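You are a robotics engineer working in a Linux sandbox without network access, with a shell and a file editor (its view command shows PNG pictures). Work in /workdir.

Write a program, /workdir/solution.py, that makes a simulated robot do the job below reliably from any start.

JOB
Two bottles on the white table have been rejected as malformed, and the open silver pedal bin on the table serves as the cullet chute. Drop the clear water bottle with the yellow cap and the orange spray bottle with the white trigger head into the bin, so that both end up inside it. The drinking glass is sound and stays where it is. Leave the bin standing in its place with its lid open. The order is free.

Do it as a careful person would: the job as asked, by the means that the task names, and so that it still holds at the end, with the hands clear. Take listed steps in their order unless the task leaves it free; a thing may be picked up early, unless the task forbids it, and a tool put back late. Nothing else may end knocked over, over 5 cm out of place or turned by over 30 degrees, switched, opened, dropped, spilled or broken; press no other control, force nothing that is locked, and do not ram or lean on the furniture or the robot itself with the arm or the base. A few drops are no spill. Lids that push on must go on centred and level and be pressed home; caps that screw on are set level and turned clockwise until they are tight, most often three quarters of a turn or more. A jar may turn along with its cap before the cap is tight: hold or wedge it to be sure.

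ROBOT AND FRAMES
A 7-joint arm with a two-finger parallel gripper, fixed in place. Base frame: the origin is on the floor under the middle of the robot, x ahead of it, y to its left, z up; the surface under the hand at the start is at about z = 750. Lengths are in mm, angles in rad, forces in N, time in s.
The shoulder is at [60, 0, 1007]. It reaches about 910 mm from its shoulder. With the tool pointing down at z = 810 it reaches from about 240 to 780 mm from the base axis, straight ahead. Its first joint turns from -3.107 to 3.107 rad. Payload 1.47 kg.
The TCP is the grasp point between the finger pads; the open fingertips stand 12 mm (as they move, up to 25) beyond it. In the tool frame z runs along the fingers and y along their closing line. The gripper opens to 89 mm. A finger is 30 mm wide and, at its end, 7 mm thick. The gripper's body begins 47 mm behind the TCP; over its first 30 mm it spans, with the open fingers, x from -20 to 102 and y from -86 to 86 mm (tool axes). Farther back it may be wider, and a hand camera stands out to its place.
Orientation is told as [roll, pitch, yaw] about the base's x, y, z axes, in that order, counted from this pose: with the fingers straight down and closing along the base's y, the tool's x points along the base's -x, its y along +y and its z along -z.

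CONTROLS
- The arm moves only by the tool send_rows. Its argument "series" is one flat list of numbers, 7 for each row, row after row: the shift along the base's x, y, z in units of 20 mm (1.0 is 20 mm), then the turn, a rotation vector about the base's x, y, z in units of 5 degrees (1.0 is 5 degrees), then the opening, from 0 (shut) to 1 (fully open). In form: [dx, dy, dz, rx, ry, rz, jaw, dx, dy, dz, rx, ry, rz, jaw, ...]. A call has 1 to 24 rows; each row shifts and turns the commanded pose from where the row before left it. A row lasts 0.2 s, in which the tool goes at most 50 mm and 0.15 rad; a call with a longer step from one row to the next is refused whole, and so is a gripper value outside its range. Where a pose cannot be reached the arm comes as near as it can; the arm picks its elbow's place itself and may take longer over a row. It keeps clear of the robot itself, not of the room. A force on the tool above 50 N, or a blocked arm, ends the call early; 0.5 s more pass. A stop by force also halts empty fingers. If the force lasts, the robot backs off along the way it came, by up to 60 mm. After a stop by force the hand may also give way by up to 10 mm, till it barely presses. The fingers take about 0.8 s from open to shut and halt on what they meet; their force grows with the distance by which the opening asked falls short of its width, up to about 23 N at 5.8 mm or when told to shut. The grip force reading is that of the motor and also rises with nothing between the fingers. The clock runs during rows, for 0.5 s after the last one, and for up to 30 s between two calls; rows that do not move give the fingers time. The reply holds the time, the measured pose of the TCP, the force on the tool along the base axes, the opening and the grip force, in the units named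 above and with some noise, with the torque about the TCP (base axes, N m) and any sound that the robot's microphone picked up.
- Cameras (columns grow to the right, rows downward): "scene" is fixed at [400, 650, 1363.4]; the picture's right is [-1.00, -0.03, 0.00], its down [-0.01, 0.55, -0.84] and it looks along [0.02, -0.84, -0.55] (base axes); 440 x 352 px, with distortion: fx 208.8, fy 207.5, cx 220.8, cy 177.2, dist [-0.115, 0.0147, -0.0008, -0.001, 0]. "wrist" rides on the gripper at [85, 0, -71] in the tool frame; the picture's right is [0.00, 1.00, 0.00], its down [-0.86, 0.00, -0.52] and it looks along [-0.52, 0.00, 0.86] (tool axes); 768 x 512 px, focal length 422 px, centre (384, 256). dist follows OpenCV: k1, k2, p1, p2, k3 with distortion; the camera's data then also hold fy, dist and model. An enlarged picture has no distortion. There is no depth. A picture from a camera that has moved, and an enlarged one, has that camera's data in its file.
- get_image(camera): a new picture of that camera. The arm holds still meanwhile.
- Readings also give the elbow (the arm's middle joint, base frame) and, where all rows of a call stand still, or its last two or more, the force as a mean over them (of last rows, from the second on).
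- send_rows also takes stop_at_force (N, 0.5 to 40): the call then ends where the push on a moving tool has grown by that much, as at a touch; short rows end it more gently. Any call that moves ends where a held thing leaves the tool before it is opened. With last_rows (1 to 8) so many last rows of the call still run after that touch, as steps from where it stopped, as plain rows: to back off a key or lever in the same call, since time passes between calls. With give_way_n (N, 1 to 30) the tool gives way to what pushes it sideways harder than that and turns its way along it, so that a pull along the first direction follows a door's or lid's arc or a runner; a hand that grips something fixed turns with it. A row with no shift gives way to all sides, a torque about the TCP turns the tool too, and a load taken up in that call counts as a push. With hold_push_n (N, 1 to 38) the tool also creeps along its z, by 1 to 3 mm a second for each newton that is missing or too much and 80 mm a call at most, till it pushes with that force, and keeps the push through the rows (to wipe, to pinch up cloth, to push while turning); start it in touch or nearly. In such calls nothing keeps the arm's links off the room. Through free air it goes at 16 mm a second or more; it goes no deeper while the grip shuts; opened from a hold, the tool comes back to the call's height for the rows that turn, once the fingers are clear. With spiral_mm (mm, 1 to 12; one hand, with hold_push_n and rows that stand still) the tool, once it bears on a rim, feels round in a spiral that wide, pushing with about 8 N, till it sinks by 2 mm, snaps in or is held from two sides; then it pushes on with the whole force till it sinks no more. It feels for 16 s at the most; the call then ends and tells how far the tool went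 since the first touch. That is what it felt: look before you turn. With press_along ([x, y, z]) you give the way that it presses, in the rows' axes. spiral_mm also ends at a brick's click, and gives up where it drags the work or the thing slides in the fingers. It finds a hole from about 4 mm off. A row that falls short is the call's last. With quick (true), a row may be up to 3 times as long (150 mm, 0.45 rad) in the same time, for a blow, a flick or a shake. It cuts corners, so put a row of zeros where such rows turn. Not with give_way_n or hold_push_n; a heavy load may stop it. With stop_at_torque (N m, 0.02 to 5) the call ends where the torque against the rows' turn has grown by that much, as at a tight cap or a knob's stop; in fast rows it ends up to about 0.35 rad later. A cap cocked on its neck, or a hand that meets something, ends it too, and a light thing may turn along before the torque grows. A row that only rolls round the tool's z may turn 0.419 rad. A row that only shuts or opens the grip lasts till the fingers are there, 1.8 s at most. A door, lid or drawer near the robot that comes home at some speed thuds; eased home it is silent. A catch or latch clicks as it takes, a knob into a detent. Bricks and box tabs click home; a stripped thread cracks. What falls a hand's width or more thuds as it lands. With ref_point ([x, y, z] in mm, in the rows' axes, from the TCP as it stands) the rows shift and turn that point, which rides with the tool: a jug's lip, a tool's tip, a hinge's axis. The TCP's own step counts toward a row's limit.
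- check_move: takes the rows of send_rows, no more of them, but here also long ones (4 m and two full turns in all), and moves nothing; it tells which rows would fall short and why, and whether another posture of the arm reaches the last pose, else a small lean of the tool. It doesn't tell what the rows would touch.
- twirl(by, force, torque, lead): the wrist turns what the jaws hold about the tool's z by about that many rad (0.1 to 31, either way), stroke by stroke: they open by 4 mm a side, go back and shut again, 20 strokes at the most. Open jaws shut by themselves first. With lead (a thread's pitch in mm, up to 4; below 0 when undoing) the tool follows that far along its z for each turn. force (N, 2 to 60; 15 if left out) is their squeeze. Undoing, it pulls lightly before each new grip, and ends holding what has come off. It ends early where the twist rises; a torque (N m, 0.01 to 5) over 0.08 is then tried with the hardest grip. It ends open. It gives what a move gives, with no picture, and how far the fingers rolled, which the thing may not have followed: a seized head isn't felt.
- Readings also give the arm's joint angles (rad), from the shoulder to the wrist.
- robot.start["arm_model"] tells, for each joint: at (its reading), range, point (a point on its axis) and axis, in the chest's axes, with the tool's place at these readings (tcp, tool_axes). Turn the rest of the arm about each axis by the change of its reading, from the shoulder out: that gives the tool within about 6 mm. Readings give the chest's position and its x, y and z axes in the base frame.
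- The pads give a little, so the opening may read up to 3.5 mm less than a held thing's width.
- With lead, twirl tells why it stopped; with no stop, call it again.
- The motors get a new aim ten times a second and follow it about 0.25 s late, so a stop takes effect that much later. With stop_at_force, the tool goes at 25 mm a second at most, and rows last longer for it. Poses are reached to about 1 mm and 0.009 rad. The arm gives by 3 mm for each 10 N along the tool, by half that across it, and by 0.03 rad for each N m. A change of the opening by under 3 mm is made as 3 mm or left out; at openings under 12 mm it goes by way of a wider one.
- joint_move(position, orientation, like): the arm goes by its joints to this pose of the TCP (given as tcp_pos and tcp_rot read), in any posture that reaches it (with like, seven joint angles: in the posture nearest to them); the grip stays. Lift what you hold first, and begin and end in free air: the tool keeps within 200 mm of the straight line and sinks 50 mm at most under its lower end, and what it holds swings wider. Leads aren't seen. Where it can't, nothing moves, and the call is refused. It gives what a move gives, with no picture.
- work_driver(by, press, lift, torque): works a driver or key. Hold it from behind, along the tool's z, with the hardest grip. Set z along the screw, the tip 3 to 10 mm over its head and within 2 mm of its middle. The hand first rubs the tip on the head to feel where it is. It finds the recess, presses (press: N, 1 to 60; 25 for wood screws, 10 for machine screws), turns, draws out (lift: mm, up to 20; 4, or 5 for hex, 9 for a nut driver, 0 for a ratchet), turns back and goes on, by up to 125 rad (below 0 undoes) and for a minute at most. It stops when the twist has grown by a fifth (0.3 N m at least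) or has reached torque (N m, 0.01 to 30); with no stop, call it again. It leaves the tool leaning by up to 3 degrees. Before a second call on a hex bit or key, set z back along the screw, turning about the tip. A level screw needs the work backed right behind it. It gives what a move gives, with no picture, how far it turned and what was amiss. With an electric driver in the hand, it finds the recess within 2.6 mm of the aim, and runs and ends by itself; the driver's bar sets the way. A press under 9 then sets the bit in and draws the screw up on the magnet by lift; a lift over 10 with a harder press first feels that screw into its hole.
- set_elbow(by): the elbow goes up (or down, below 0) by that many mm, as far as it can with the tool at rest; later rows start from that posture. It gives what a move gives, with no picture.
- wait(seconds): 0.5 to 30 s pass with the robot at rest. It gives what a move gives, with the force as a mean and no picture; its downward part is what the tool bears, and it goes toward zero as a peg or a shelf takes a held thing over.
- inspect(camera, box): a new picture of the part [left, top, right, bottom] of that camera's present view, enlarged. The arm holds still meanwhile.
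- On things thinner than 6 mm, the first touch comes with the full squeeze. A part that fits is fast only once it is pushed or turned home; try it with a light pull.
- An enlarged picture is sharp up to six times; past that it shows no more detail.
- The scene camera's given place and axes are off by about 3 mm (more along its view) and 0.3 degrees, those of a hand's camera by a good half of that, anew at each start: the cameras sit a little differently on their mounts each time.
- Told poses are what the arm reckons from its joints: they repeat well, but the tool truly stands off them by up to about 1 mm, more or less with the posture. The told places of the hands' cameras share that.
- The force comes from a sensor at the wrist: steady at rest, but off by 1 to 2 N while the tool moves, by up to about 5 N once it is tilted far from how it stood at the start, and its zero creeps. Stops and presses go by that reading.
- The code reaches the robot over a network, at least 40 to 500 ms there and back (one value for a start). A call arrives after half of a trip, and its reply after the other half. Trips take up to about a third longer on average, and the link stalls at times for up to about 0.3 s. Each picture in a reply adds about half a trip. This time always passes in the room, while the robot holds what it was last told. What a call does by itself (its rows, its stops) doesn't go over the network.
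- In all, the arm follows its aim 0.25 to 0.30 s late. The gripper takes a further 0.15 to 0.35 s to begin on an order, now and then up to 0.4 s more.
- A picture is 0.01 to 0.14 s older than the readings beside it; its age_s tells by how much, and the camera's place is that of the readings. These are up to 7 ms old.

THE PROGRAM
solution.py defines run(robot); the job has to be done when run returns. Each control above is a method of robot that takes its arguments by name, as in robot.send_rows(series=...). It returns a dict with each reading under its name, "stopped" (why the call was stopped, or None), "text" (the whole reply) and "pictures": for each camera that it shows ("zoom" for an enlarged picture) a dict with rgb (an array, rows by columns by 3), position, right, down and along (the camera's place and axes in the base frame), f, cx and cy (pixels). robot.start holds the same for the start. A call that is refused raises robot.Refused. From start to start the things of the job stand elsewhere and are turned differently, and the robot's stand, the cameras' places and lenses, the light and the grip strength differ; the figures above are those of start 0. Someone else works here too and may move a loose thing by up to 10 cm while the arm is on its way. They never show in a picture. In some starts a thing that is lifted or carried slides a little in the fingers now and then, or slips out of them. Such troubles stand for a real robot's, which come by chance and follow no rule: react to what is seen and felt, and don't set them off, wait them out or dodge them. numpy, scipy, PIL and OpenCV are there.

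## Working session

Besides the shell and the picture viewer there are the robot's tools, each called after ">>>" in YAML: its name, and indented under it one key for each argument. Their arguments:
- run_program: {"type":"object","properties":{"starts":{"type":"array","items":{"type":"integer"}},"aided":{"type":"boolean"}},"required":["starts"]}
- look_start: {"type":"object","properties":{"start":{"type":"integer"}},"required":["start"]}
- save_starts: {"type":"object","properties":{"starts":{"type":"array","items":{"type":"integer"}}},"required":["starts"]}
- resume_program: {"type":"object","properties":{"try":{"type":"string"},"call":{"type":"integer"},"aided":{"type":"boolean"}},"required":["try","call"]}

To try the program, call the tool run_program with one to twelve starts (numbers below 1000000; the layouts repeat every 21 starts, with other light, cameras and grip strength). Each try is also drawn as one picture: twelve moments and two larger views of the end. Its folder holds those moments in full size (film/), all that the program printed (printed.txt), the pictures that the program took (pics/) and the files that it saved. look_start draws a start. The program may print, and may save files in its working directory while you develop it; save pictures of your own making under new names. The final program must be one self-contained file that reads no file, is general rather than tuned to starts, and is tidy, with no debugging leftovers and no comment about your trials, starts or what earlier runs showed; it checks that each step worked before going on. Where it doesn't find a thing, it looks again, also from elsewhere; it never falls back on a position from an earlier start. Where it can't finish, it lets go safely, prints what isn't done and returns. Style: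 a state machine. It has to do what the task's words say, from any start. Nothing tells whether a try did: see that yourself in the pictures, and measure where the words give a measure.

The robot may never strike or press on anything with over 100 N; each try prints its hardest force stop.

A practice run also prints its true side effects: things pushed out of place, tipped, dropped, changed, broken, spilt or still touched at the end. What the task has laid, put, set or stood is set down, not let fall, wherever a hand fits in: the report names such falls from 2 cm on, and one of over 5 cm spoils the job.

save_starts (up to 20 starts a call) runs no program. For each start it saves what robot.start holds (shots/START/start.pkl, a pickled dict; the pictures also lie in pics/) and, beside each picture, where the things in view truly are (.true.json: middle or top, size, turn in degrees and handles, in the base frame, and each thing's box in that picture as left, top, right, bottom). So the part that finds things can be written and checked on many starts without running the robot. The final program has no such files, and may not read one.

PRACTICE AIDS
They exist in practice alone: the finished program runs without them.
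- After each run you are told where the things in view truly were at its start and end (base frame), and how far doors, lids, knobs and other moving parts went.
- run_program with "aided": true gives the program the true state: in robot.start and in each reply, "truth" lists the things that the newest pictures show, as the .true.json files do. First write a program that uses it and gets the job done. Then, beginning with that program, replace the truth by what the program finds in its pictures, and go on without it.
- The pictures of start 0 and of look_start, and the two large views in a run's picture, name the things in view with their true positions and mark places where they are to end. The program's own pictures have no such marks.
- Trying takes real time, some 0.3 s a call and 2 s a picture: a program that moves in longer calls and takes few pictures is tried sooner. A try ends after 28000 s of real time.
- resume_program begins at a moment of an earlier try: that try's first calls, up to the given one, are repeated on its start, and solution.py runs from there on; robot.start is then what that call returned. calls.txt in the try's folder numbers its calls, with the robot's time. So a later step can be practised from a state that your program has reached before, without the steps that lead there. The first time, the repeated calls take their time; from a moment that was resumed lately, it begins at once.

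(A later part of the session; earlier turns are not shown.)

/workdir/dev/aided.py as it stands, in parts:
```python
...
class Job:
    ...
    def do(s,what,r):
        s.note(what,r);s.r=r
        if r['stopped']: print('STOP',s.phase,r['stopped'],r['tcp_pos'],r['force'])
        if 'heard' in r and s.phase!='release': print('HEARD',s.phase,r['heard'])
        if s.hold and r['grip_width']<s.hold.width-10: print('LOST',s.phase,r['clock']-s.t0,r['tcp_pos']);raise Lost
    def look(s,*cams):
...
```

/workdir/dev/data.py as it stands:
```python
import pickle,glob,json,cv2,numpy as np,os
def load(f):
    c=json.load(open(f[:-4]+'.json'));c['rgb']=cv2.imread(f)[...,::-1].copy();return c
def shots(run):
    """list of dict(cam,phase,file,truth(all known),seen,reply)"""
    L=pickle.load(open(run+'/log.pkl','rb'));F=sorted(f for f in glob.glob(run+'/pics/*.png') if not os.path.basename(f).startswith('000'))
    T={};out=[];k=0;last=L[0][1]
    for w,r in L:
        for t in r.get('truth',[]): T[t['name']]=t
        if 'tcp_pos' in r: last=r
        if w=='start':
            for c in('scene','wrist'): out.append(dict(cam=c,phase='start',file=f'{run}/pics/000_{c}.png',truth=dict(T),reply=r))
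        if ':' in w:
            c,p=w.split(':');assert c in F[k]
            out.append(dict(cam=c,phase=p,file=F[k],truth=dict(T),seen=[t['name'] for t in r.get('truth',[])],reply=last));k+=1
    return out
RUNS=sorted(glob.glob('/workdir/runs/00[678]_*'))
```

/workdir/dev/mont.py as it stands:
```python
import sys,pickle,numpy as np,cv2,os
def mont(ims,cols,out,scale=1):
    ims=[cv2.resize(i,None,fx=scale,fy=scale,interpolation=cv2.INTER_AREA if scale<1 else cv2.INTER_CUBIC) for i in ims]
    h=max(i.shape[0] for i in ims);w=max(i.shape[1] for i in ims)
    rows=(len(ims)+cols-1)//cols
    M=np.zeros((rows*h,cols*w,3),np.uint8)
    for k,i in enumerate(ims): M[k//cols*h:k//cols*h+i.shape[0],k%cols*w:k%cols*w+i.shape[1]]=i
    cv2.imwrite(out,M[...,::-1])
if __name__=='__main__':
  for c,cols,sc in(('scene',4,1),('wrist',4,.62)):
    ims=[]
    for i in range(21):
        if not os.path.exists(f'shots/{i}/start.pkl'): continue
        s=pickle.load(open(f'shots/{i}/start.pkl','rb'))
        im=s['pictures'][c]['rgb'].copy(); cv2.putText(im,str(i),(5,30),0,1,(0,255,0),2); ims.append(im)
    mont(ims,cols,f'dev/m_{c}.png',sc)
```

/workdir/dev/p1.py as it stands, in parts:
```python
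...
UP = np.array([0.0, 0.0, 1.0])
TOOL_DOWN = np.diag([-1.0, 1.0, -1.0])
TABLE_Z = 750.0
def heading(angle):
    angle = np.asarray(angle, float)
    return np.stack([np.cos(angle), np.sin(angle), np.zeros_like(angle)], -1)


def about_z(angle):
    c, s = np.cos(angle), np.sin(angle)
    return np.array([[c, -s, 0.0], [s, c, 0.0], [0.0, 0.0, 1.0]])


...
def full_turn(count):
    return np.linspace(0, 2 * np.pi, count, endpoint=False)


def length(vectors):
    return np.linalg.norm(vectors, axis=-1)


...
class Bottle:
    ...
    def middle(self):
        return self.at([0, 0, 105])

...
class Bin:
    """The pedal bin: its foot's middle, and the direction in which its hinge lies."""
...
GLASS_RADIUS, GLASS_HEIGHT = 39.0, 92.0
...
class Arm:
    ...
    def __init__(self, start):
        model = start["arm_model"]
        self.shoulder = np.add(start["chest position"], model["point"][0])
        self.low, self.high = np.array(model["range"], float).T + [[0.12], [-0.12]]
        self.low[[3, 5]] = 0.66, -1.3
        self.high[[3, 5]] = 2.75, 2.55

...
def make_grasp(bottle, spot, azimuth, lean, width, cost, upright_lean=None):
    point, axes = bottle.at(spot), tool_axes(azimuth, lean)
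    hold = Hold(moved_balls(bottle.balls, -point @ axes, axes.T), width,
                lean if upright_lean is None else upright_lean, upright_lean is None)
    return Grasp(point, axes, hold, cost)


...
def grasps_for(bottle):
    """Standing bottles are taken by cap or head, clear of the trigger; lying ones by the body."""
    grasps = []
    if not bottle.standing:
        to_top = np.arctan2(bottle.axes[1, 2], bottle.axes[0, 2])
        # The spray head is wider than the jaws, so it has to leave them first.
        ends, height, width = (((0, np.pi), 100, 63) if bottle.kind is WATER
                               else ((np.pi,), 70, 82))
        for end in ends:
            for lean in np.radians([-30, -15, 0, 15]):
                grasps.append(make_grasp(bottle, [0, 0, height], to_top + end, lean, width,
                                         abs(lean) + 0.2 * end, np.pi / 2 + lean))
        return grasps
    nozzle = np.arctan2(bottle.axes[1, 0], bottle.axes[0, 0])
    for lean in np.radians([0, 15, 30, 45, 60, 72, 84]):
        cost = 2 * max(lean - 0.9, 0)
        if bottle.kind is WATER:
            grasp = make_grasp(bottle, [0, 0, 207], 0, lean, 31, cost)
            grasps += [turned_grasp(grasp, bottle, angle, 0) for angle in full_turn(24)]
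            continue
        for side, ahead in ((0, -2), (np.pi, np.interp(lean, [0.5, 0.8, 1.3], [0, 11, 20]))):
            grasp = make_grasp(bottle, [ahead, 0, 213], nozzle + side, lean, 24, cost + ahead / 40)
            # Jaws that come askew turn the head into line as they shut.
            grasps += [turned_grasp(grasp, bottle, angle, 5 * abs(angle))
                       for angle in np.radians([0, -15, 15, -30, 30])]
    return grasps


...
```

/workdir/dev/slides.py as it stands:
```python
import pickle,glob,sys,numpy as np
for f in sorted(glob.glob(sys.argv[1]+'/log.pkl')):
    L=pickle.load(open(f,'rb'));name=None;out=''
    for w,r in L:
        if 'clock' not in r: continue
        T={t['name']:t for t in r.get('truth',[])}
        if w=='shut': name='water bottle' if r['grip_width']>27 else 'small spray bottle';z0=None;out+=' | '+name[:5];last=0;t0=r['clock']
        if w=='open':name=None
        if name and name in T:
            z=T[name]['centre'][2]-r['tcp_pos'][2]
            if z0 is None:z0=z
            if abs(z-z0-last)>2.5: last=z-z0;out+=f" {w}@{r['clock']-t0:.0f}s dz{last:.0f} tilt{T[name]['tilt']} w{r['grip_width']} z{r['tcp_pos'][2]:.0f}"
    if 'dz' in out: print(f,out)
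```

View /workdir/dev/a.png

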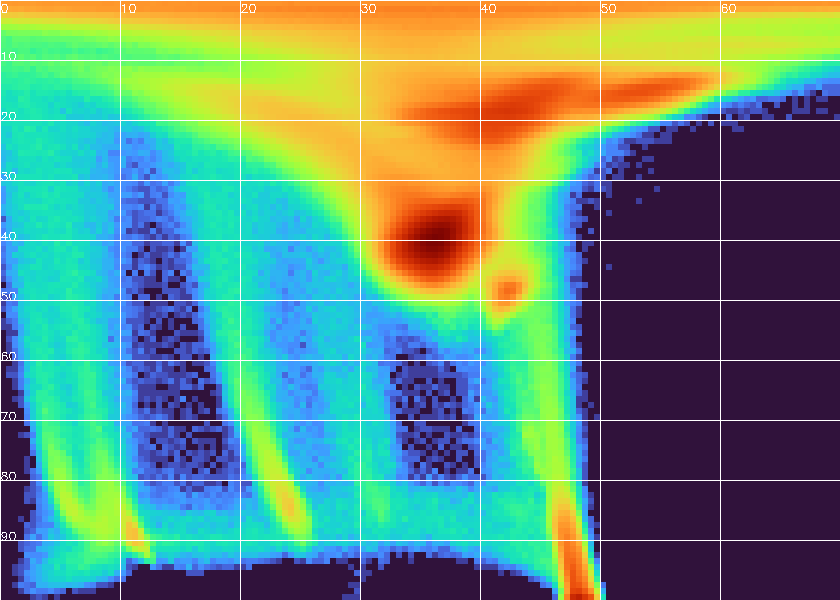

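```bash
cd /workdir && python - <<'E'
import sys;sys.path.insert(0,'dev')
from data import *
for r in ('008_start17','008_start29','006_start19','008_start16','007_start6'):
    L=pickle.load(open(f'runs/{r}/log.pkl','rb'));T={}
    for w,x in L:
        for t in x.get('truth',[]): T[t['name']]=t
        if w=='shut' and x['grip_width']<27: print(r,x['tcp_pos'],x['tcp_rot'],x['grip_width'],x['finger_force'],T['small spray bottle']['centre'],T['small spray bottle']['yaw'])
E
python - <<'E'
s=open('/workdir/dev/p1.py').read()
s=s.replace("grasp = make_grasp(bottle, [ahead, 0, 213], nozzle + side, lean, 24, cost + ahead / 40)","grasp = make_grasp(bottle, [ahead, 0, np.interp(lean,[0,.3,.8,1.4],[188,192,192,178] if side==0 else [188,198,200,195])], nozzle + side, lean, 32, cost + ahead / 40+3*(side>0)*lean)")
a=open('/workdir/dev/aided.py').read().replace("s.hold.width-10","12")
open('/workdir/solution.py','w').write(s+a)
E
```

```text
008_start17 [660.8, 419.1, 962.4] [0.004, 0.522, -2.962] 23.9 23.9 [671.0, 421.0, 862.0] -170.0
008_start29 [531.2, 606.3, 959.7] [0.0, 0.782, -1.396] 24.0 27.8 [531.0, 610.0, 863.0] 100.0
008_start29 [535.8, 607.2, 961.2] [0.002, 0.785, -1.41] 24.0 28.3 [535.0, 609.0, 862.0] 99.0
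006_start19 [655.7, -189.8, 963.1] [0.0, 1.047, -3.107] 24.1 25.2 [663.0, -190.0, 862.0] 2.0
008_start16 [358.3, 266.6, 962.8] [-0.002, 0.522, -0.209] 23.9 27.9 [365.0, 265.0, 862.0] 168.0
007_start6 [521.5, 307.2, 963.8] [-0.002, 0.784, 2.058] 24.0 27.6 [526.0, 299.0, 862.0] 118.0
```

>>> run_program:
  starts: [17,19,29]
  aided: true

```text
start 17: the program ran to its end; ended at 140 s after 84 calls; force stops 0; side effects: none; picture: runs/009_start17/film.png
truly, at the start (base frame, mm): water bottle middle [500.0, 184.0, 856.0], turned 84.0 degrees; pedal bin middle [524.0, -31.0, 922.0], turned 169.0 degrees; small spray bottle middle [671.0, 421.0, 862.0], turned -170.0 degrees; pedal bin lid middle [496.0, -176.0, 1224.0], turned to 94.0 degrees (shut 0.0, open 94.0); lid middle [500.0, 184.0, 960.0], turned 84.0 degrees
truly, at the end (base frame, mm): water bottle middle [473.0, 5.0, 880.0], turned 87.0 degrees; pedal bin middle [524.0, -31.0, 922.0], turned 169.0 degrees; small spray bottle middle [557.0, -56.0, 886.0], turned 135.0 degrees; pedal bin lid middle [496.0, -176.0, 1224.0], turned to 94.0 degrees (shut 0.0, open 94.0); lid middle [473.0, 5.0, 984.0], turned 87.0 degrees; pedal middle [552.0, 116.0, 789.0], turned to -0.0 degrees (shut 0.0, open 6.0)
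truly, parts that move: pedal bin lid turns from 0 (shut) to 94 (open) degrees: 94 at the start, 94 to 94 on the way, 94 at the end; pedal turns from 0 (shut) to 6 (open) degrees: -0 at the start, -0 to -0 on the way, -0 at the end; left notepad cover turns from 0 (shut) to 182 (open) degrees: -0 at the start, -0 to -0 on the way, -0 at the end; right notepad cover turns from 0 (shut) to 182 (open) degrees: -0 at the start, -0 to -0 on the way, -0 at the end
STOP lift stopped in row 6: the held thing left the tool; the commanded pose is now the measured one [660.6, 420.1, 1061.2] [-0.7, -0.6, 0.8]
LOST lift 1.6000000000000014 [660.6, 420.1, 1061.2]
[('water bottle', [500.0, 184.0, 856.0], 0), ('pedal bin', [524.0, -31.0, 922.0], 0), ('small spray bottle', [662.0, 421.0, 862.0], 0), ('pedal bin lid', [496.0, -176.0, 1224.0], None), ('lid', [500.0, 184.0, 960.0], 0), ('tumbler', [700.0, 538.0, 796.0], 0), ('pedal', [552.0, 116.0, 789.0], None), ('left notepad cover', [971.0, 475.0, 755.0], None), ('yellow notepad', [970.0, 476.0, 752.0], 0), ('right notepad cover', [1016.0, 220.0, 755.0], None)]

start 19: the program ran to its end; ended at 275 s after 177 calls; force stops 0; side effects: none; picture: runs/009_start19/film.png
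truly, at the start (base frame, mm): water bottle middle [548.0, -409.0, 856.0], turned -102.0 degrees; pedal bin middle [323.0, -600.0, 922.0], turned -17.0 degrees; small spray bottle middle [663.0, -190.0, 862.0], turned 2.0 degrees; pedal bin lid middle [367.0, -458.0, 1224.0], turned to 94.0 degrees (shut 0.0, open 94.0)
truly, at the end (base frame, mm): water bottle middle [260.0, -603.0, 880.0], turned -93.0 degrees; pedal bin middle [322.0, -600.0, 922.0], turned -17.0 degrees; small spray bottle middle [309.0, -579.0, 886.0], turned -27.0 degrees; pedal bin lid middle [367.0, -458.0, 1224.0], turned to 94.0 degrees (shut 0.0, open 94.0); lid middle [260.0, -603.0, 984.0], turned -93.0 degrees; pedal middle [278.0, -743.0, 789.0], turned to -0.0 degrees (shut 0.0, open 6.0)
truly, parts that move: pedal bin lid turns from 0 (shut) to 94 (open) degrees: 94 at the start, 94 to 94 on the way, 94 at the end; small spray bottle trigger turns from 0 (shut) to 20 (open) degrees: -0 at the start, -0 to -0 on the way, -0 at the end; left notepad cover turns from 0 (shut) to 182 (open) degrees: -0 at the start, -0 to -0 on the way, -0 at the end; pedal turns from 0 (shut) to 6 (open) degrees: -0 at the start, -0 to -0 on the way, -0 at the end
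STOP lift stopped in row 5: the held thing left the tool; the commanded pose is now the measured one [656.3, -189.4, 1035.2] [2.7, 0.0, 1.9]
LOST lift 1.4000000000000057 [656.3, -189.4, 1035.2]
[('water bottle', [260.0, -603.0, 880.0], 0), ('pedal bin', [322.0, -600.0, 922.0], 0), ('small spray bottle', [661.0, -189.0, 862.0], 0), ('pedal bin lid', [367.0, -458.0, 1224.0], None), ('small spray bottle trigger', [631.0, -189.0, 930.0], None), ('lid', [260.0, -603.0, 984.0], 0), ('tumbler', [810.0, -321.0, 796.0], 0), ('left notepad cover', [881.0, -633.0, 755.0], None), ('yellow notepad', [881.0, -632.0, 752.0], 0), ('pedal', [278.0, -743.0, 789.0], None)]
STOP carry the held thing left the tool; the commanded pose is now the measured one [654.4, -189.1, 1077.6] [2.5, -0.3, 2.5]
LOST carry 6.199999999999989 [654.4, -189.1, 1077.6]
[('water bottle', [260.0, -603.0, 880.0], 0), ('pedal bin', [322.0, -600.0, 922.0], 0), ('small spray bottle', [665.0, -190.0, 862.0], 0), ('pedal bin lid', [367.0, -458.0, 1224.0], None), ('small spray bottle trigger', [634.0, -191.0, 930.0], None), ('lid', [260.0, -603.0, 984.0], 0), ('tumbler', [810.0, -321.0, 796.0], 0), ('left notepad cover', [881.0, -633.0, 755.0], None), ('yellow notepad', [881.0, -632.0, 752.0], 0), ('pedal', [278.0, -743.0, 789.0], None)]
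STOP lift stopped in row 6: the held thing left the tool; the commanded pose is now the measured one [657.7, -188.9, 1057.6] [2.6, 0.1, 1.9]
LOST lift 1.6000000000000227 [657.7, -188.9, 1057.6]
[('water bottle', [260.0, -603.0, 880.0], 0), ('pedal bin', [322.0, -600.0, 922.0], 0), ('small spray bottle', [660.0, -195.0, 862.0], 0), ('pedal bin lid', [367.0, -458.0, 1224.0], None), ('small spray bottle trigger', [630.0, -196.0, 930.0], None), ('lid', [260.0, -603.0, 984.0], 0), ('tumbler', [810.0, -321.0, 796.0], 0), ('left notepad cover', [881.0, -633.0, 755.0], None), ('yellow notepad', [881.0, -632.0, 752.0], 0), ('pedal', [278.0, -743.0, 789.0], None)]

start 29: the program ran to its end; ended at 114 s after 67 calls; force stops 0; side effects: none; picture: runs/009_start29/film.png
truly, at the start (base frame, mm): water bottle middle [469.0, 324.0, 856.0], turned 41.0 degrees; pedal bin middle [476.0, -152.0, 922.0], turned -89.0 degrees; small spray bottle middle [536.0, 609.0, 862.0], turned 130.0 degrees; lid middle [469.0, 324.0, 960.0], turned 41.0 degrees
truly, at the end (base frame, mm): water bottle middle [414.0, -152.0, 880.0], turned -5.0 degrees; pedal bin middle [476.0, -152.0, 922.0], turned -89.0 degrees; small spray bottle middle [716.0, 387.0, 772.0], turned -101.0 degrees; pedal bin lid middle [624.0, -149.0, 1224.0], turned to 94.0 degrees (shut 0.0, open 94.0)
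truly, parts that move: pedal bin lid turns from 0 (shut) to 94 (open) degrees: 94 at the start, 94 to 94 on the way, 94 at the end; pedal turns from 0 (shut) to 6 (open) degrees: -0 at the start, -0 to -0 on the way, -0 at the end; small spray bottle trigger turns from 0 (shut) to 20 (open) degrees: -0 at the start, -0 to -0 on the way, -0 at the end
STOP carry the held thing left the tool; the commanded pose is now the measured one [507.0, 476.9, 1285.2] [0.7, -0.6, 0.6]
HEARD carry thud
LOST carry 7.6000000000000085 [507.0, 476.9, 1285.2]
[('water bottle', [414.0, -152.0, 880.0], 0), ('pedal bin', [476.0, -152.0, 922.0], 0), ('small spray bottle', [716.0, 387.0, 772.0], 95), ('lid', [414.0, -152.0, 984.0], 0), ('pedal bin lid', [624.0, -149.0, 1224.0], None), ('tumbler', [700.0, 550.0, 796.0], 0), ('pedal', [326.0, -155.0, 789.0], None), ('small spray bottle trigger', [556.0, 586.0, 930.0], None)]
```

```bash
cd /workdir && python dev/slides.py 'runs/009*'; python - <<'E'
import sys;sys.path.insert(0,'dev')
from data import *
for r in ('009_start17','009_start29','009_start19'):
    L=pickle.load(open(f'runs/{r}/log.pkl','rb'));T={};on=0
    for w,x in L:
        for t in x.get('truth',[]): T[t['name']]=t
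        if w=='shut': on=np.hypot(*np.subtract(x['tcp_pos'],T['small spray bottle']['centre'])[:2])<30;print()
        if w=='open': on=0
        if on and 'tcp_pos' in x: print(r,w,x['clock'],x['tcp_pos'],x['tcp_rot'],x['grip_width'],x['finger_force'],x['force'],T['small spray bottle']['centre'],T['small spray bottle']['tilt'])
E
```

```text
runs/009_start17/log.pkl  | water rows@2s dz-119 tilt0 w0.0 z1061 | water rows@2s dz-128 tilt0 w32.8 z1070 jm@5s dz-289 tilt0 w32.8 z1231 jm@6s dz-413 tilt0 w32.8 z1355 jm@8s dz-385 tilt0 w32.8 z1327 rows@23s dz-56 tilt0 w32.8 z998 | water
runs/009_start19/log.pkl  | water | water rows@1s dz-86 tilt0 w0.0 z1035 | water | water | water
runs/009_start29/log.pkl  | water | water rows@3s dz-133 tilt0 w32.0 z1080

009_start17 shut 34.3 [660.4, 418.9, 942.2] [-0.002, 0.52, -2.967] 32.8 24.4 [-0.4, -0.6, -0.3] [671.0, 421.0, 862.0] 0
009_start17 rows 35.9 [660.6, 420.1, 1061.2] [-0.004, 0.522, -2.967] 0.0 17.4 [-0.7, -0.6, 0.8] [663.0, 421.0, 863.0] 1
009_start17 w 39.5 [660.5, 420.1, 1060.9] [-0.002, 0.52, -2.967] 0.0 17.8 [-0.4, -0.5, 0.0] [662.0, 421.0, 862.0] 0

009_start17 shut 73.2 [652.1, 419.7, 942.0] [0.002, 0.525, -3.084] 32.8 24.3 [-0.1, 0.3, 0.5] [662.0, 421.0, 862.0] 0
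009_start17 rows 75.1 [651.1, 420.8, 1070.3] [0.002, 0.522, -3.084] 32.8 24.1 [-0.4, 0.2, -6.3] [661.0, 422.0, 991.0] 0
009_start17 jm 78.3 [630.2, 275.3, 1230.6] [0.011, 0.529, 3.058] 32.8 23.9 [-0.2, 0.3, -5.3] [639.0, 273.0, 1143.0] 2
009_start17 jm 79.5 [537.4, 130.0, 1355.3] [-0.004, 0.528, 2.899] 32.8 24.0 [0.2, 0.1, -5.6] [548.0, 127.0, 1265.0] 1
009_start17 jm 81.5 [550.0, -47.7, 1327.1] [-0.004, 0.522, 2.373] 32.8 24.3 [0.0, -0.2, -5.1] [557.0, -55.0, 1237.0] 1
009_start17 rows 96.4 [549.8, -48.3, 997.7] [0.002, 0.522, 2.379] 32.8 23.6 [-0.2, 0.2, -5.6] [557.0, -56.0, 907.0] 1



009_start29 shut 87.6 [530.0, 606.0, 947.5] [-0.003, 0.785, -1.394] 33.6 27.8 [-0.5, -0.9, 3.8] [528.0, 614.0, 863.0] 2
009_start29 rows 90.5 [534.5, 604.6, 1080.3] [0.002, 0.78, -1.393] 32.0 28.3 [0.3, -0.1, -4.4] [533.0, 613.0, 995.0] 1
009_start29 jm 95.2 [507.0, 476.9, 1285.2] [-0.002, 0.787, -1.712] 0.0 20.0 [0.7, -0.6, 0.6] [708.0, 405.0, 784.0] 90
009_start29 w 98.9 [507.0, 477.0, 1284.8] [-0.002, 0.787, -1.71] 0.0 20.5 [0.7, -0.8, 0.8] [716.0, 387.0, 772.0] 95


009_start19 shut 91.5 [655.9, -190.1, 949.6] [0.011, 1.044, -3.103] 32.5 25.1 [0.5, 0.3, 6.3] [664.0, -190.0, 863.0] 0
009_start19 rows 92.9 [656.3, -189.4, 1035.2] [0.011, 1.042, -3.103] 0.0 18.2 [2.7, 0.0, 1.9] [661.0, -189.0, 862.0] 0
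009_start19 w 96.5 [656.3, -189.8, 1034.9] [0.009, 1.044, -3.103] 0.0 18.2 [2.4, -0.3, 2.3] [661.0, -189.0, 862.0] 0

009_start19 shut 139.0 [653.2, -188.8, 948.5] [-0.012, 1.042, -3.133] 32.5 24.6 [1.3, -0.5, 4.9] [662.0, -189.0, 863.0] 0
009_start19 rows 140.9 [654.7, -188.7, 1077.7] [-0.011, 1.039, -3.131] 31.8 24.9 [2.5, -0.5, -2.5] [663.0, -189.0, 992.0] 0
009_start19 jm 145.2 [654.4, -189.1, 1077.6] [-0.011, 1.045, -3.131] 0.0 19.1 [2.5, -0.3, 2.5] [665.0, -190.0, 862.0] 0
009_start19 w 148.9 [654.4, -189.1, 1077.6] [-0.009, 1.045, -3.131] 0.0 18.7 [2.5, -0.2, 2.2] [665.0, -190.0, 862.0] 0

009_start19 shut 189.7 [658.9, -190.1, 950.9] [0.007, 1.054, -3.119] 32.5 25.4 [0.3, 0.3, 7.2] [666.0, -190.0, 863.0] 1
009_start19 rows 191.3 [657.7, -188.9, 1057.6] [0.007, 1.049, -3.119] 0.0 19.1 [2.6, 0.1, 1.9] [660.0, -195.0, 862.0] 0
009_start19 w 194.9 [657.6, -188.9, 1057.5] [0.006, 1.051, -3.121] 0.0 19.3 [2.1, -0.2, 2.0] [660.0, -195.0, 862.0] 0

009_start19 shut 237.1 [651.9, -195.2, 948.9] [0.012, 1.042, -3.074] 31.8 24.7 [1.6, -0.2, 2.3] [661.0, -195.0, 862.0] 0
009_start19 rows 239.0 [652.8, -196.2, 1077.3] [0.009, 1.042, -3.077] 31.8 25.5 [1.9, -0.7, -3.4] [662.0, -196.0, 991.0] 0
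009_start19 jm 244.0 [655.7, -254.1, 1131.9] [0.0, 1.048, 3.107] 31.8 24.9 [2.0, -1.0, -3.3] [665.0, -254.0, 1046.0] 1
009_start19 jm 245.1 [654.0, -277.8, 1166.6] [-0.007, 1.049, 3.056] 31.8 25.0 [2.2, -0.7, -3.3] [663.0, -278.0, 1080.0] 1
009_start19 jm 246.1 [675.8, -218.6, 1210.3] [-0.004, 1.047, 3.124] 31.8 23.9 [1.6, -1.0, -3.4] [685.0, -218.0, 1124.0] 1
009_start19 jm 247.4 [665.9, -216.8, 1282.8] [0.002, 1.047, -3.114] 31.8 24.9 [2.0, 0.0, -3.3] [676.0, -216.0, 1197.0] 1
009_start19 jm 248.5 [668.5, -165.7, 1315.3] [-0.006, 1.051, -3.081] 31.8 25.2 [1.7, 0.3, -3.3] [678.0, -164.0, 1229.0] 1
009_start19 jm 250.7 [512.1, -312.5, 1431.7] [0.002, 1.044, 2.71] 24.1 25.4 [2.7, -1.4, -2.9] [524.0, -319.0, 1338.0] 3
009_start19 jm 251.8 [386.6, -332.5, 1489.7] [-0.005, 1.05, 2.423] 24.1 25.2 [2.5, -2.3, -3.4] [395.0, -340.0, 1393.0] 4
009_start19 jm 253.0 [323.2, -318.1, 1510.6] [0.002, 1.049, 2.311] 24.1 25.5 [2.6, -2.1, -3.3] [330.0, -327.0, 1414.0] 4
009_start19 jm 254.0 [257.9, -327.1, 1526.3] [-0.004, 1.051, 2.168] 24.1 24.8 [2.8, -2.8, -3.1] [264.0, -336.0, 1423.0] 5
009_start19 jm 255.1 [182.4, -417.0, 1513.6] [-0.003, 1.051, 2.121] 24.1 24.9 [2.6, -2.4, -3.3] [188.0, -426.0, 1406.0] 5
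009_start19 jm 256.1 [197.4, -503.0, 1473.9] [0.005, 1.049, 2.241] 24.1 24.6 [2.5, -1.2, -2.4] [203.0, -512.0, 1366.0] 5
009_start19 jm 257.2 [267.2, -537.1, 1428.4] [0.003, 1.047, 2.438] 24.1 24.4 [2.0, -1.1, -2.2] [275.0, -544.0, 1321.0] 5
009_start19 jm 259.2 [359.9, -592.2, 1335.9] [0.004, 1.049, 2.684] 24.1 25.1 [2.2, -1.6, -3.1] [369.0, -597.0, 1228.0] 5
009_start19 rows 265.8 [362.1, -594.4, 1210.0] [-0.002, 1.046, 2.679] 24.1 24.7 [2.4, -1.5, -2.8] [371.0, -599.0, 1102.0] 5
```

```bash
cd /workdir && python - <<'E'
import sys;sys.path.insert(0,'dev')
from data import *;from mont import mont
ims=[]
for r in RUNS[1::6]:
    S=shots(r)
    P=[s for s in S if s['phase']=='peek'];C=[s for s in S if s['phase']=='carry']
    for s in [C[-1]]+P[:2]+P[-1:]:
        im=load(s['file'])['rgb'];cv2.putText(im,r[-8:],(5,30),0,1,(0,255,0),2);ims.append(im)
for r,k in(('006_start19',1),('008_start17',1),('008_start29',5),('009_start29',1)):
    s=[s for s in shots('runs/'+r) if s['phase']=='lost' and s['cam']=='wrist'][k+1]
    ims.append(load(s['file'])['rgb'])
mont(ims,4,'dev/a.png',.55)
E
```

```text
(no output)
```

View /workdir/dev/a.png

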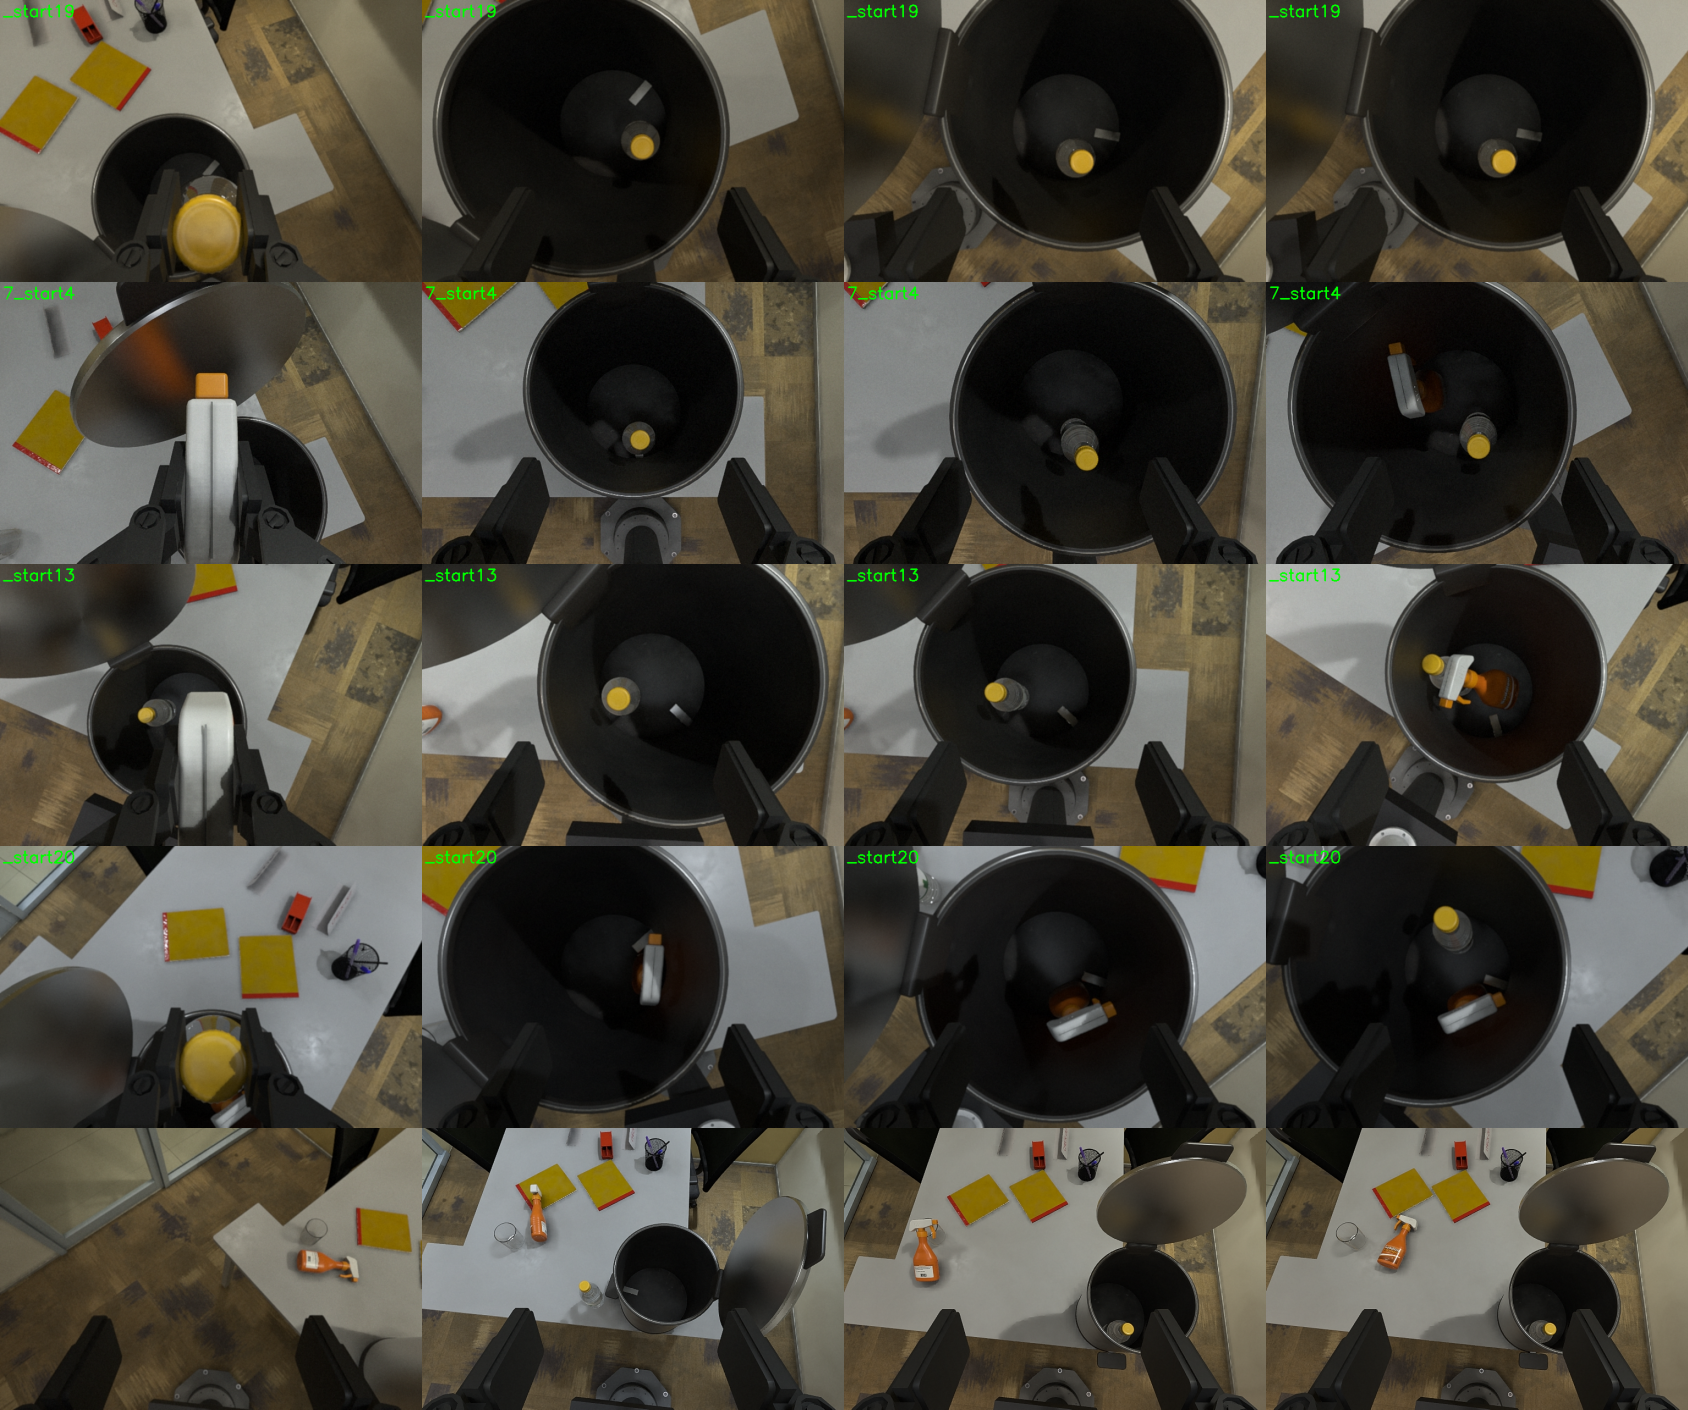

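```bash
cd /workdir && cat > dev/p2.py <<'E'

# -------------------------------------------------------------------- vision

def ramp(values, low, high):
    return np.clip((values - low) / (high - low), 0, 1)


def white_of(pictures):
    """The colour that the white table has in a camera's pictures."""
    pixels = np.vstack([np.asarray(p["rgb"])[::4, ::4].reshape(-1, 3) for p in pictures])
    palest = pixels.min(1) >= np.percentile(pixels.min(1), 85)
    return np.median(pixels[palest], 0).astype(np.float32)


@dataclass(eq=False)
class Camera:
    position: np.ndarray
    axes: np.ndarray
    focal: float
    centre: np.ndarray
    shape: tuple

    def depth(self, points):
        return np.maximum((points - self.position) @ self.axes[:, 2], 10)

    def pixels(self, points):
        across = (points - self.position) @ self.axes[:, :2]
        return self.centre + self.focal * across / self.depth(points)[..., None]

    def sample(self, image, points):
        """The image's values at a table of points, and zero beyond its border."""
        return cv2.remap(image, self.pixels(points).astype(np.float32), None, cv2.INTER_LINEAR)

    def draw(self, solids, values=None):
        """Convex solids, each given by its corners, painted from the farthest to the nearest."""
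        canvas = np.zeros((3 * self.shape[0], 3 * self.shape[1]), np.uint8)
        for i in np.argsort([-length(solid.mean(0) - self.position) for solid in solids]):
            hull = cv2.convexHull(np.rint(3 * self.pixels(solids[i]) + 1).astype(np.int32))
            cv2.fillConvexPoly(canvas, hull, 255 * (values[i] if values else 1))
        return cv2.resize(canvas, self.shape[::-1], interpolation=cv2.INTER_AREA) / np.float32(255)


class View:
    """A picture of the hand's camera, sorted into colours, darkness and edges."""

    def __init__(self, picture, white, fingers):
        rgb = cv2.GaussianBlur(np.asarray(picture["rgb"], np.float32), (0, 0), 0.7) / white
        self.camera = Camera(
            np.asarray(picture["position"], float),
            np.column_stack([picture["right"], picture["down"], picture["along"]]),
            picture["f"], np.array([picture["cx"], picture["cy"]]) - 0.5, rgb.shape[:2])
        self.clear = 1 - self.camera.draw(fingers)
        red, green, blue = np.moveaxis(rgb, -1, 0)
        vivid = (red - blue) / (red + 0.03)
        yellowness = (green ** 2 - blue ** 2) / np.maximum(red ** 2 - blue ** 2, 1e-4)
        warm = ramp(vivid, 0.3, 0.5) * ramp(red, 0.1, 0.16)
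        by_red = cv2.dilate(warm * (yellowness < 0.06), np.ones((5, 5), np.uint8))
        self.colours = {
            "orange": warm * ramp(yellowness, 0.44, 0.36) * (1 - by_red),
            "yellow": (ramp(vivid + 0.2 * ramp(red, 0.6, 1), 0.56, 0.68)
                       * ramp(yellowness, 0.42, 0.5)),
            "green": ramp((green - np.maximum(red, blue)) / (green + 0.1), 0.05, 0.12)}
        grey = rgb.mean(2)
        self.dark = ramp(grey, 0.3, 0.12)
        light = np.log(grey + 0.1)
        self.lines = ramp(
            cv2.morphologyEx(light, cv2.MORPH_BLACKHAT, np.ones((7, 7), np.uint8)), 0.03, 0.15)
        light = cv2.GaussianBlur(light, (0, 0), 1.2)
        self.slopes = np.dstack(np.gradient(light)[::-1]) * self.clear[..., None]

    def edges_along(self, curves):
        """For each piece of each curve, how plainly an edge runs along it: up to 1."""
        runs = np.diff(self.camera.pixels(curves), axis=1)
        runs /= length(runs)[..., None] + 1e-9
        slopes = self.camera.sample(self.slopes, (curves[:, 1:] + curves[:, :-1]) / 2)
        power = (slopes ** 2).sum(2)
        return (power - 2 * (slopes * runs).sum(2) ** 2) / (power + 0.02 ** 2)


GRID = 2.5


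def level_grid(middle, reach, height):
    steps = np.arange(-reach, reach + 1, GRID)
    x, y = np.meshgrid(middle[0] + steps, middle[1] + steps)
    return np.dstack([x, y, np.full_like(x, height)])


def best_spot(views, images, middle, reach, height, rings):
    """Where, at that height, the images best show a pattern of rings (inner, outer, weight)."""
    grid = level_grid(middle, reach, height)
    radius = length(level_grid([0, 0], GRID * np.ceil(rings[-1][1] / GRID), 0))
    kernel = 0
    for inner, outer, weight in rings:
        ring = (radius >= inner) & (radius <= outer)
        kernel = kernel + weight * ring / ring.sum()
    evidence = sum(view.camera.sample(image * view.clear, grid)
                   for view, image in zip(views, images))
    votes = cv2.filter2D(evidence, -1, kernel)
    return grid.reshape(-1, 3)[votes.argmax()], votes.max()


def climb(score, count, step):
    """The numbers near zero that give the highest score, and that score."""
    simplex = np.vstack([np.zeros(count), step * np.eye(count)])
    best = minimize(lambda numbers: -score(numbers), simplex[0], method="Nelder-Mead", options={
        "initial_simplex": simplex, "xatol": 0.3, "fatol": 1e-3, "maxfev": 70 * count})
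    return best.x, -best.fun


def rim_support(views, foot):
    """How much of the rim the views show over this foot, counted in full circles."""
    rim = foot + Bin.HEIGHT * UP + (Bin.INNER + 1) * heading(np.linspace(0, 2 * np.pi, 91))
    inside = rim + 0.07 * (foot - rim) * [1, 1, 0]
    return sum((view.edges_along(rim[None]) * view.camera.sample(view.dark, inside[None, 1:])).mean()
               for view in views)


def find_bin(views, middle, reach):
    """The bin, by its black opening within a bright rim and by the outline of its lid."""
    spot, _ = best_spot(views, [2 * view.dark - 1 for view in views], middle, reach,
                        TABLE_Z + Bin.HEIGHT, ((0, 100, 0.4), (100, 114, 0.6), (118, 132, -1)))
    foot = spot - Bin.HEIGHT * UP
    shift, support = climb(lambda xy: rim_support(views, foot + [*xy, 0]), 2, 2)
    foot = foot + [*shift, 0]
    hinges = full_turn(360)
    turns = np.array([about_z(hinge).T for hinge in hinges])
    round_lid = np.linspace(0, 2 * np.pi, 73)
    side, rise = (Bin.OUTER - 1) * np.sin(round_lid), (Bin.OUTER - 1) * np.cos(round_lid)
    lid = np.column_stack([137 + Bin.LID_TILT * rise, side, Bin.LID_HEIGHT + rise])
    tab_and_pedal = np.array([[x, y, z] for x, z in ((149, 610), (-155, 39)) for y in (-25, 0, 25)])
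    fit = sum(view.edges_along(foot + lid @ turns).mean(1)
              + 0.3 * view.camera.sample(view.dark * view.clear, foot + tab_and_pedal @ turns).mean(1)
              for view in views)
    DBG['bin']=support,fit.max(),fit[np.abs((hinges-hinges[fit.argmax()]+np.pi)%(2*np.pi)-np.pi)>.3].max()
    return Bin(foot, hinges[fit.argmax()])


def find_glass(views, middle, reach):
    """Balls that stand for the glass, found by the thin dark line of its rim."""
    spot, votes = best_spot(views, [view.lines for view in views], middle, reach,
                            TABLE_Z + GLASS_HEIGHT, ((24, 33, -0.7), (37, 40.5, 1), (45, 56, -1)))
    DBG['glass']=votes
    return spot
DBG={}
E
cat > dev/vis.py <<'E'
import sys;sys.path.insert(0,'/workdir/dev')
from data import *
from mont import mont
import time
exec(open('/workdir/dev/p1.py').read()+open('/workdir/dev/p2.py').read())
np.set_printoptions(precision=2,suppress=True,linewidth=220)
SH=np.array([60,0,1007.])
def fingers(r,opening=None):
    h=(r['grip_width'] if opening is None else opening)/2;R=Rotation.from_euler('xyz',r['tcp_rot']).as_matrix()@TOOL_DOWN
    F=np.array([[x,h+y,z] for x in(-17,17) for y,z in((-2,15),(9,15),(-2,-35),(22,-35))])
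    return [F*[1,s,1]@R.T+r['tcp_pos'] for s in(1,-1)]
def views(run,phases=None):
    S=[s for s in shots(run) if s['cam']=='wrist']
    w=white_of([load(s['file']) for s in S if s['phase']=='survey'])
    out=[]
    for s in S:
        if phases and s['phase'] not in phases: continue
        p=load(s['file']);v=View(p,w,fingers(s['reply']));v.s=s;v.rgb=p['rgb'];v.phase=s['phase'];v.T=s['truth'];out.append(v)
    return out
def wrap(a): return (a+180)%360-180
E
cat > dev/v1.py <<'E'
from vis import *
for r in RUNS:
    V=views(r,['survey']);T=shots(r)[-1]['truth'];t=time.time()
    b=find_bin(V,SH,950);g=find_glass(V,SH,1100)
    print(r[-8:],b.foot[:2]-T['pedal bin']['centre'][:2],round(wrap(np.degrees(b.hinge)-90-T['pedal bin']['yaw'])),np.array(DBG['bin']),'glass',g[:2]-T['tumbler']['centre'][:2],DBG['glass'],round(time.time()-t,1))
E
cd dev && python v1.py
```

```text
6_start0 [ 2.99 -3.19] -2 [1.56 0.6  0.54] glass [ 2.5 -2.5] 1.2728217 0.4
_start19 [ 687.  1082.5] 103 [0.   0.02 0.  ] glass [-5.  6.] 1.3332471 0.3
6_start2 [ 0.28 -1.44] -2 [1.99 0.77 0.65] glass [ 0. -1.] 0.9719245 0.4
6_start8 [0.34 2.06] -1 [1.57 1.41 0.57] glass [-2.5  0. ] 1.540678 0.4
_start10 [3.29 0.8 ] 0 [1.89 1.34 0.7 ] glass [2.5 5.5] 1.4901451 0.3
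_start11 [ 4.55 -4.1 ] 1 [0.66 0.53 0.37] glass [2.5 4. ] 1.2386408 0.4
7_start3 [-3.21 -2.74] 1 [0.71 0.52 0.35] glass [-4.5 -3. ] 1.854647 0.4
7_start4 [4.11 1.78] 167 [1.41 0.76 0.68] glass [-2.  2.] 1.5336305 0.4
7_start5 [ 0.21 -0.91] 2 [1.51 0.58 0.53] glass [2.5 1. ] 1.3535028 0.3
7_start6 [-0.45  1.32] -1 [2.14 1.31 0.8 ] glass [-0.5  2.5] 1.1851853 0.3
7_start7 [ 2.75 -3.36] 2 [2.   1.28 0.81] glass [ 2.5 -2.5] 1.4774853 0.3
7_start9 [ 0.28 -4.05] 2 [1.75 0.95 0.69] glass [ 0.  -3.5] 1.177267 0.4
_start12 [3.63 0.67] 1 [1.63 1.12 0.6 ] glass [0. 1.] 1.6521182 0.4
_start13 [1.06 2.86] 0 [1.99 1.33 0.63] glass [0. 5.] 0.69028884 0.3
_start14 [-0.13 -2.07] 0 [1.8  1.24 0.64] glass [ 0. -5.] 1.2640469 0.3
_start15 [-0.67  0.87] -1 [1.64 0.94 0.6 ] glass [-2.5  0.5] 1.0216601 0.3
_start16 [ 0.5 -1.5] 2 [1.26 0.75 0.57] glass [ 0.  -2.5] 1.4945507 0.3
_start17 [-0.31  2.08] 0 [1.77 0.84 0.65] glass [-2.5  2. ] 1.1295605 0.3
_start18 [-1.71  1.  ] -2 [1.26 1.08 0.51] glass [-0.5 -1. ] 0.6985563 0.3
_start20 [ 0.88 -3.2 ] 52 [1.82 0.72 0.7 ] glass [ 2. -5.] 0.83143467 0.4
_start23 [-0.61 -3.68] -3 [1.93 0.83 0.63] glass [ 0.  -3.5] 0.5988587 0.4
_start25 [ 1.27 -4.16] 168 [1.42 0.78 0.67] glass [-2. -3.] 1.0848718 0.4
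_start29 [-2.17 -0.83] 0 [1.55 1.62 0.53] glass [-2.5  0. ] 1.5465685 0.4
_start40 [130.84 614.39] -32 [0.   0.27 0.19] glass [-2.5  1. ] 1.4909648 0.4
```

```bash
cd /workdir/dev && cat > v2.py <<'E'
from vis import *
ims=[]
for r,k in(('007_start4',1),('007_start4',0),('008_start20',1),('008_start20',2),('006_start0',2),('008_start23',1)):
    V=views('/workdir/runs/'+r,['survey']);T=shots('/workdir/runs/'+r)[-1]['truth']
    b=find_bin(V,SH,950);h=np.radians(T['pedal bin']['yaw']+90);v=V[k]
    im=(255*(v.rgb/255)**.7*(.6+.4*v.clear[...,None])).astype(np.uint8)
    a=np.linspace(0,2*np.pi,73);side,rise=124*np.sin(a),124*np.cos(a)
    lid=np.column_stack([137+.07*rise,side,474+rise])
    tp=np.array([[x, y, z] for x, z in ((149, 610), (-155, 39)) for y in (-25, 0, 25)])
    for p in v.camera.pixels(b.foot+np.vstack([lid,tp,117*heading(a)+345*UP])@about_z(h).T): cv2.circle(im,tuple(np.rint(p).astype(int).tolist()),1,(0,255,0),-1)
    ims.append(im)
mont(ims,2,'a.png',1)
E
python v2.py
```

```text
(no output)
```

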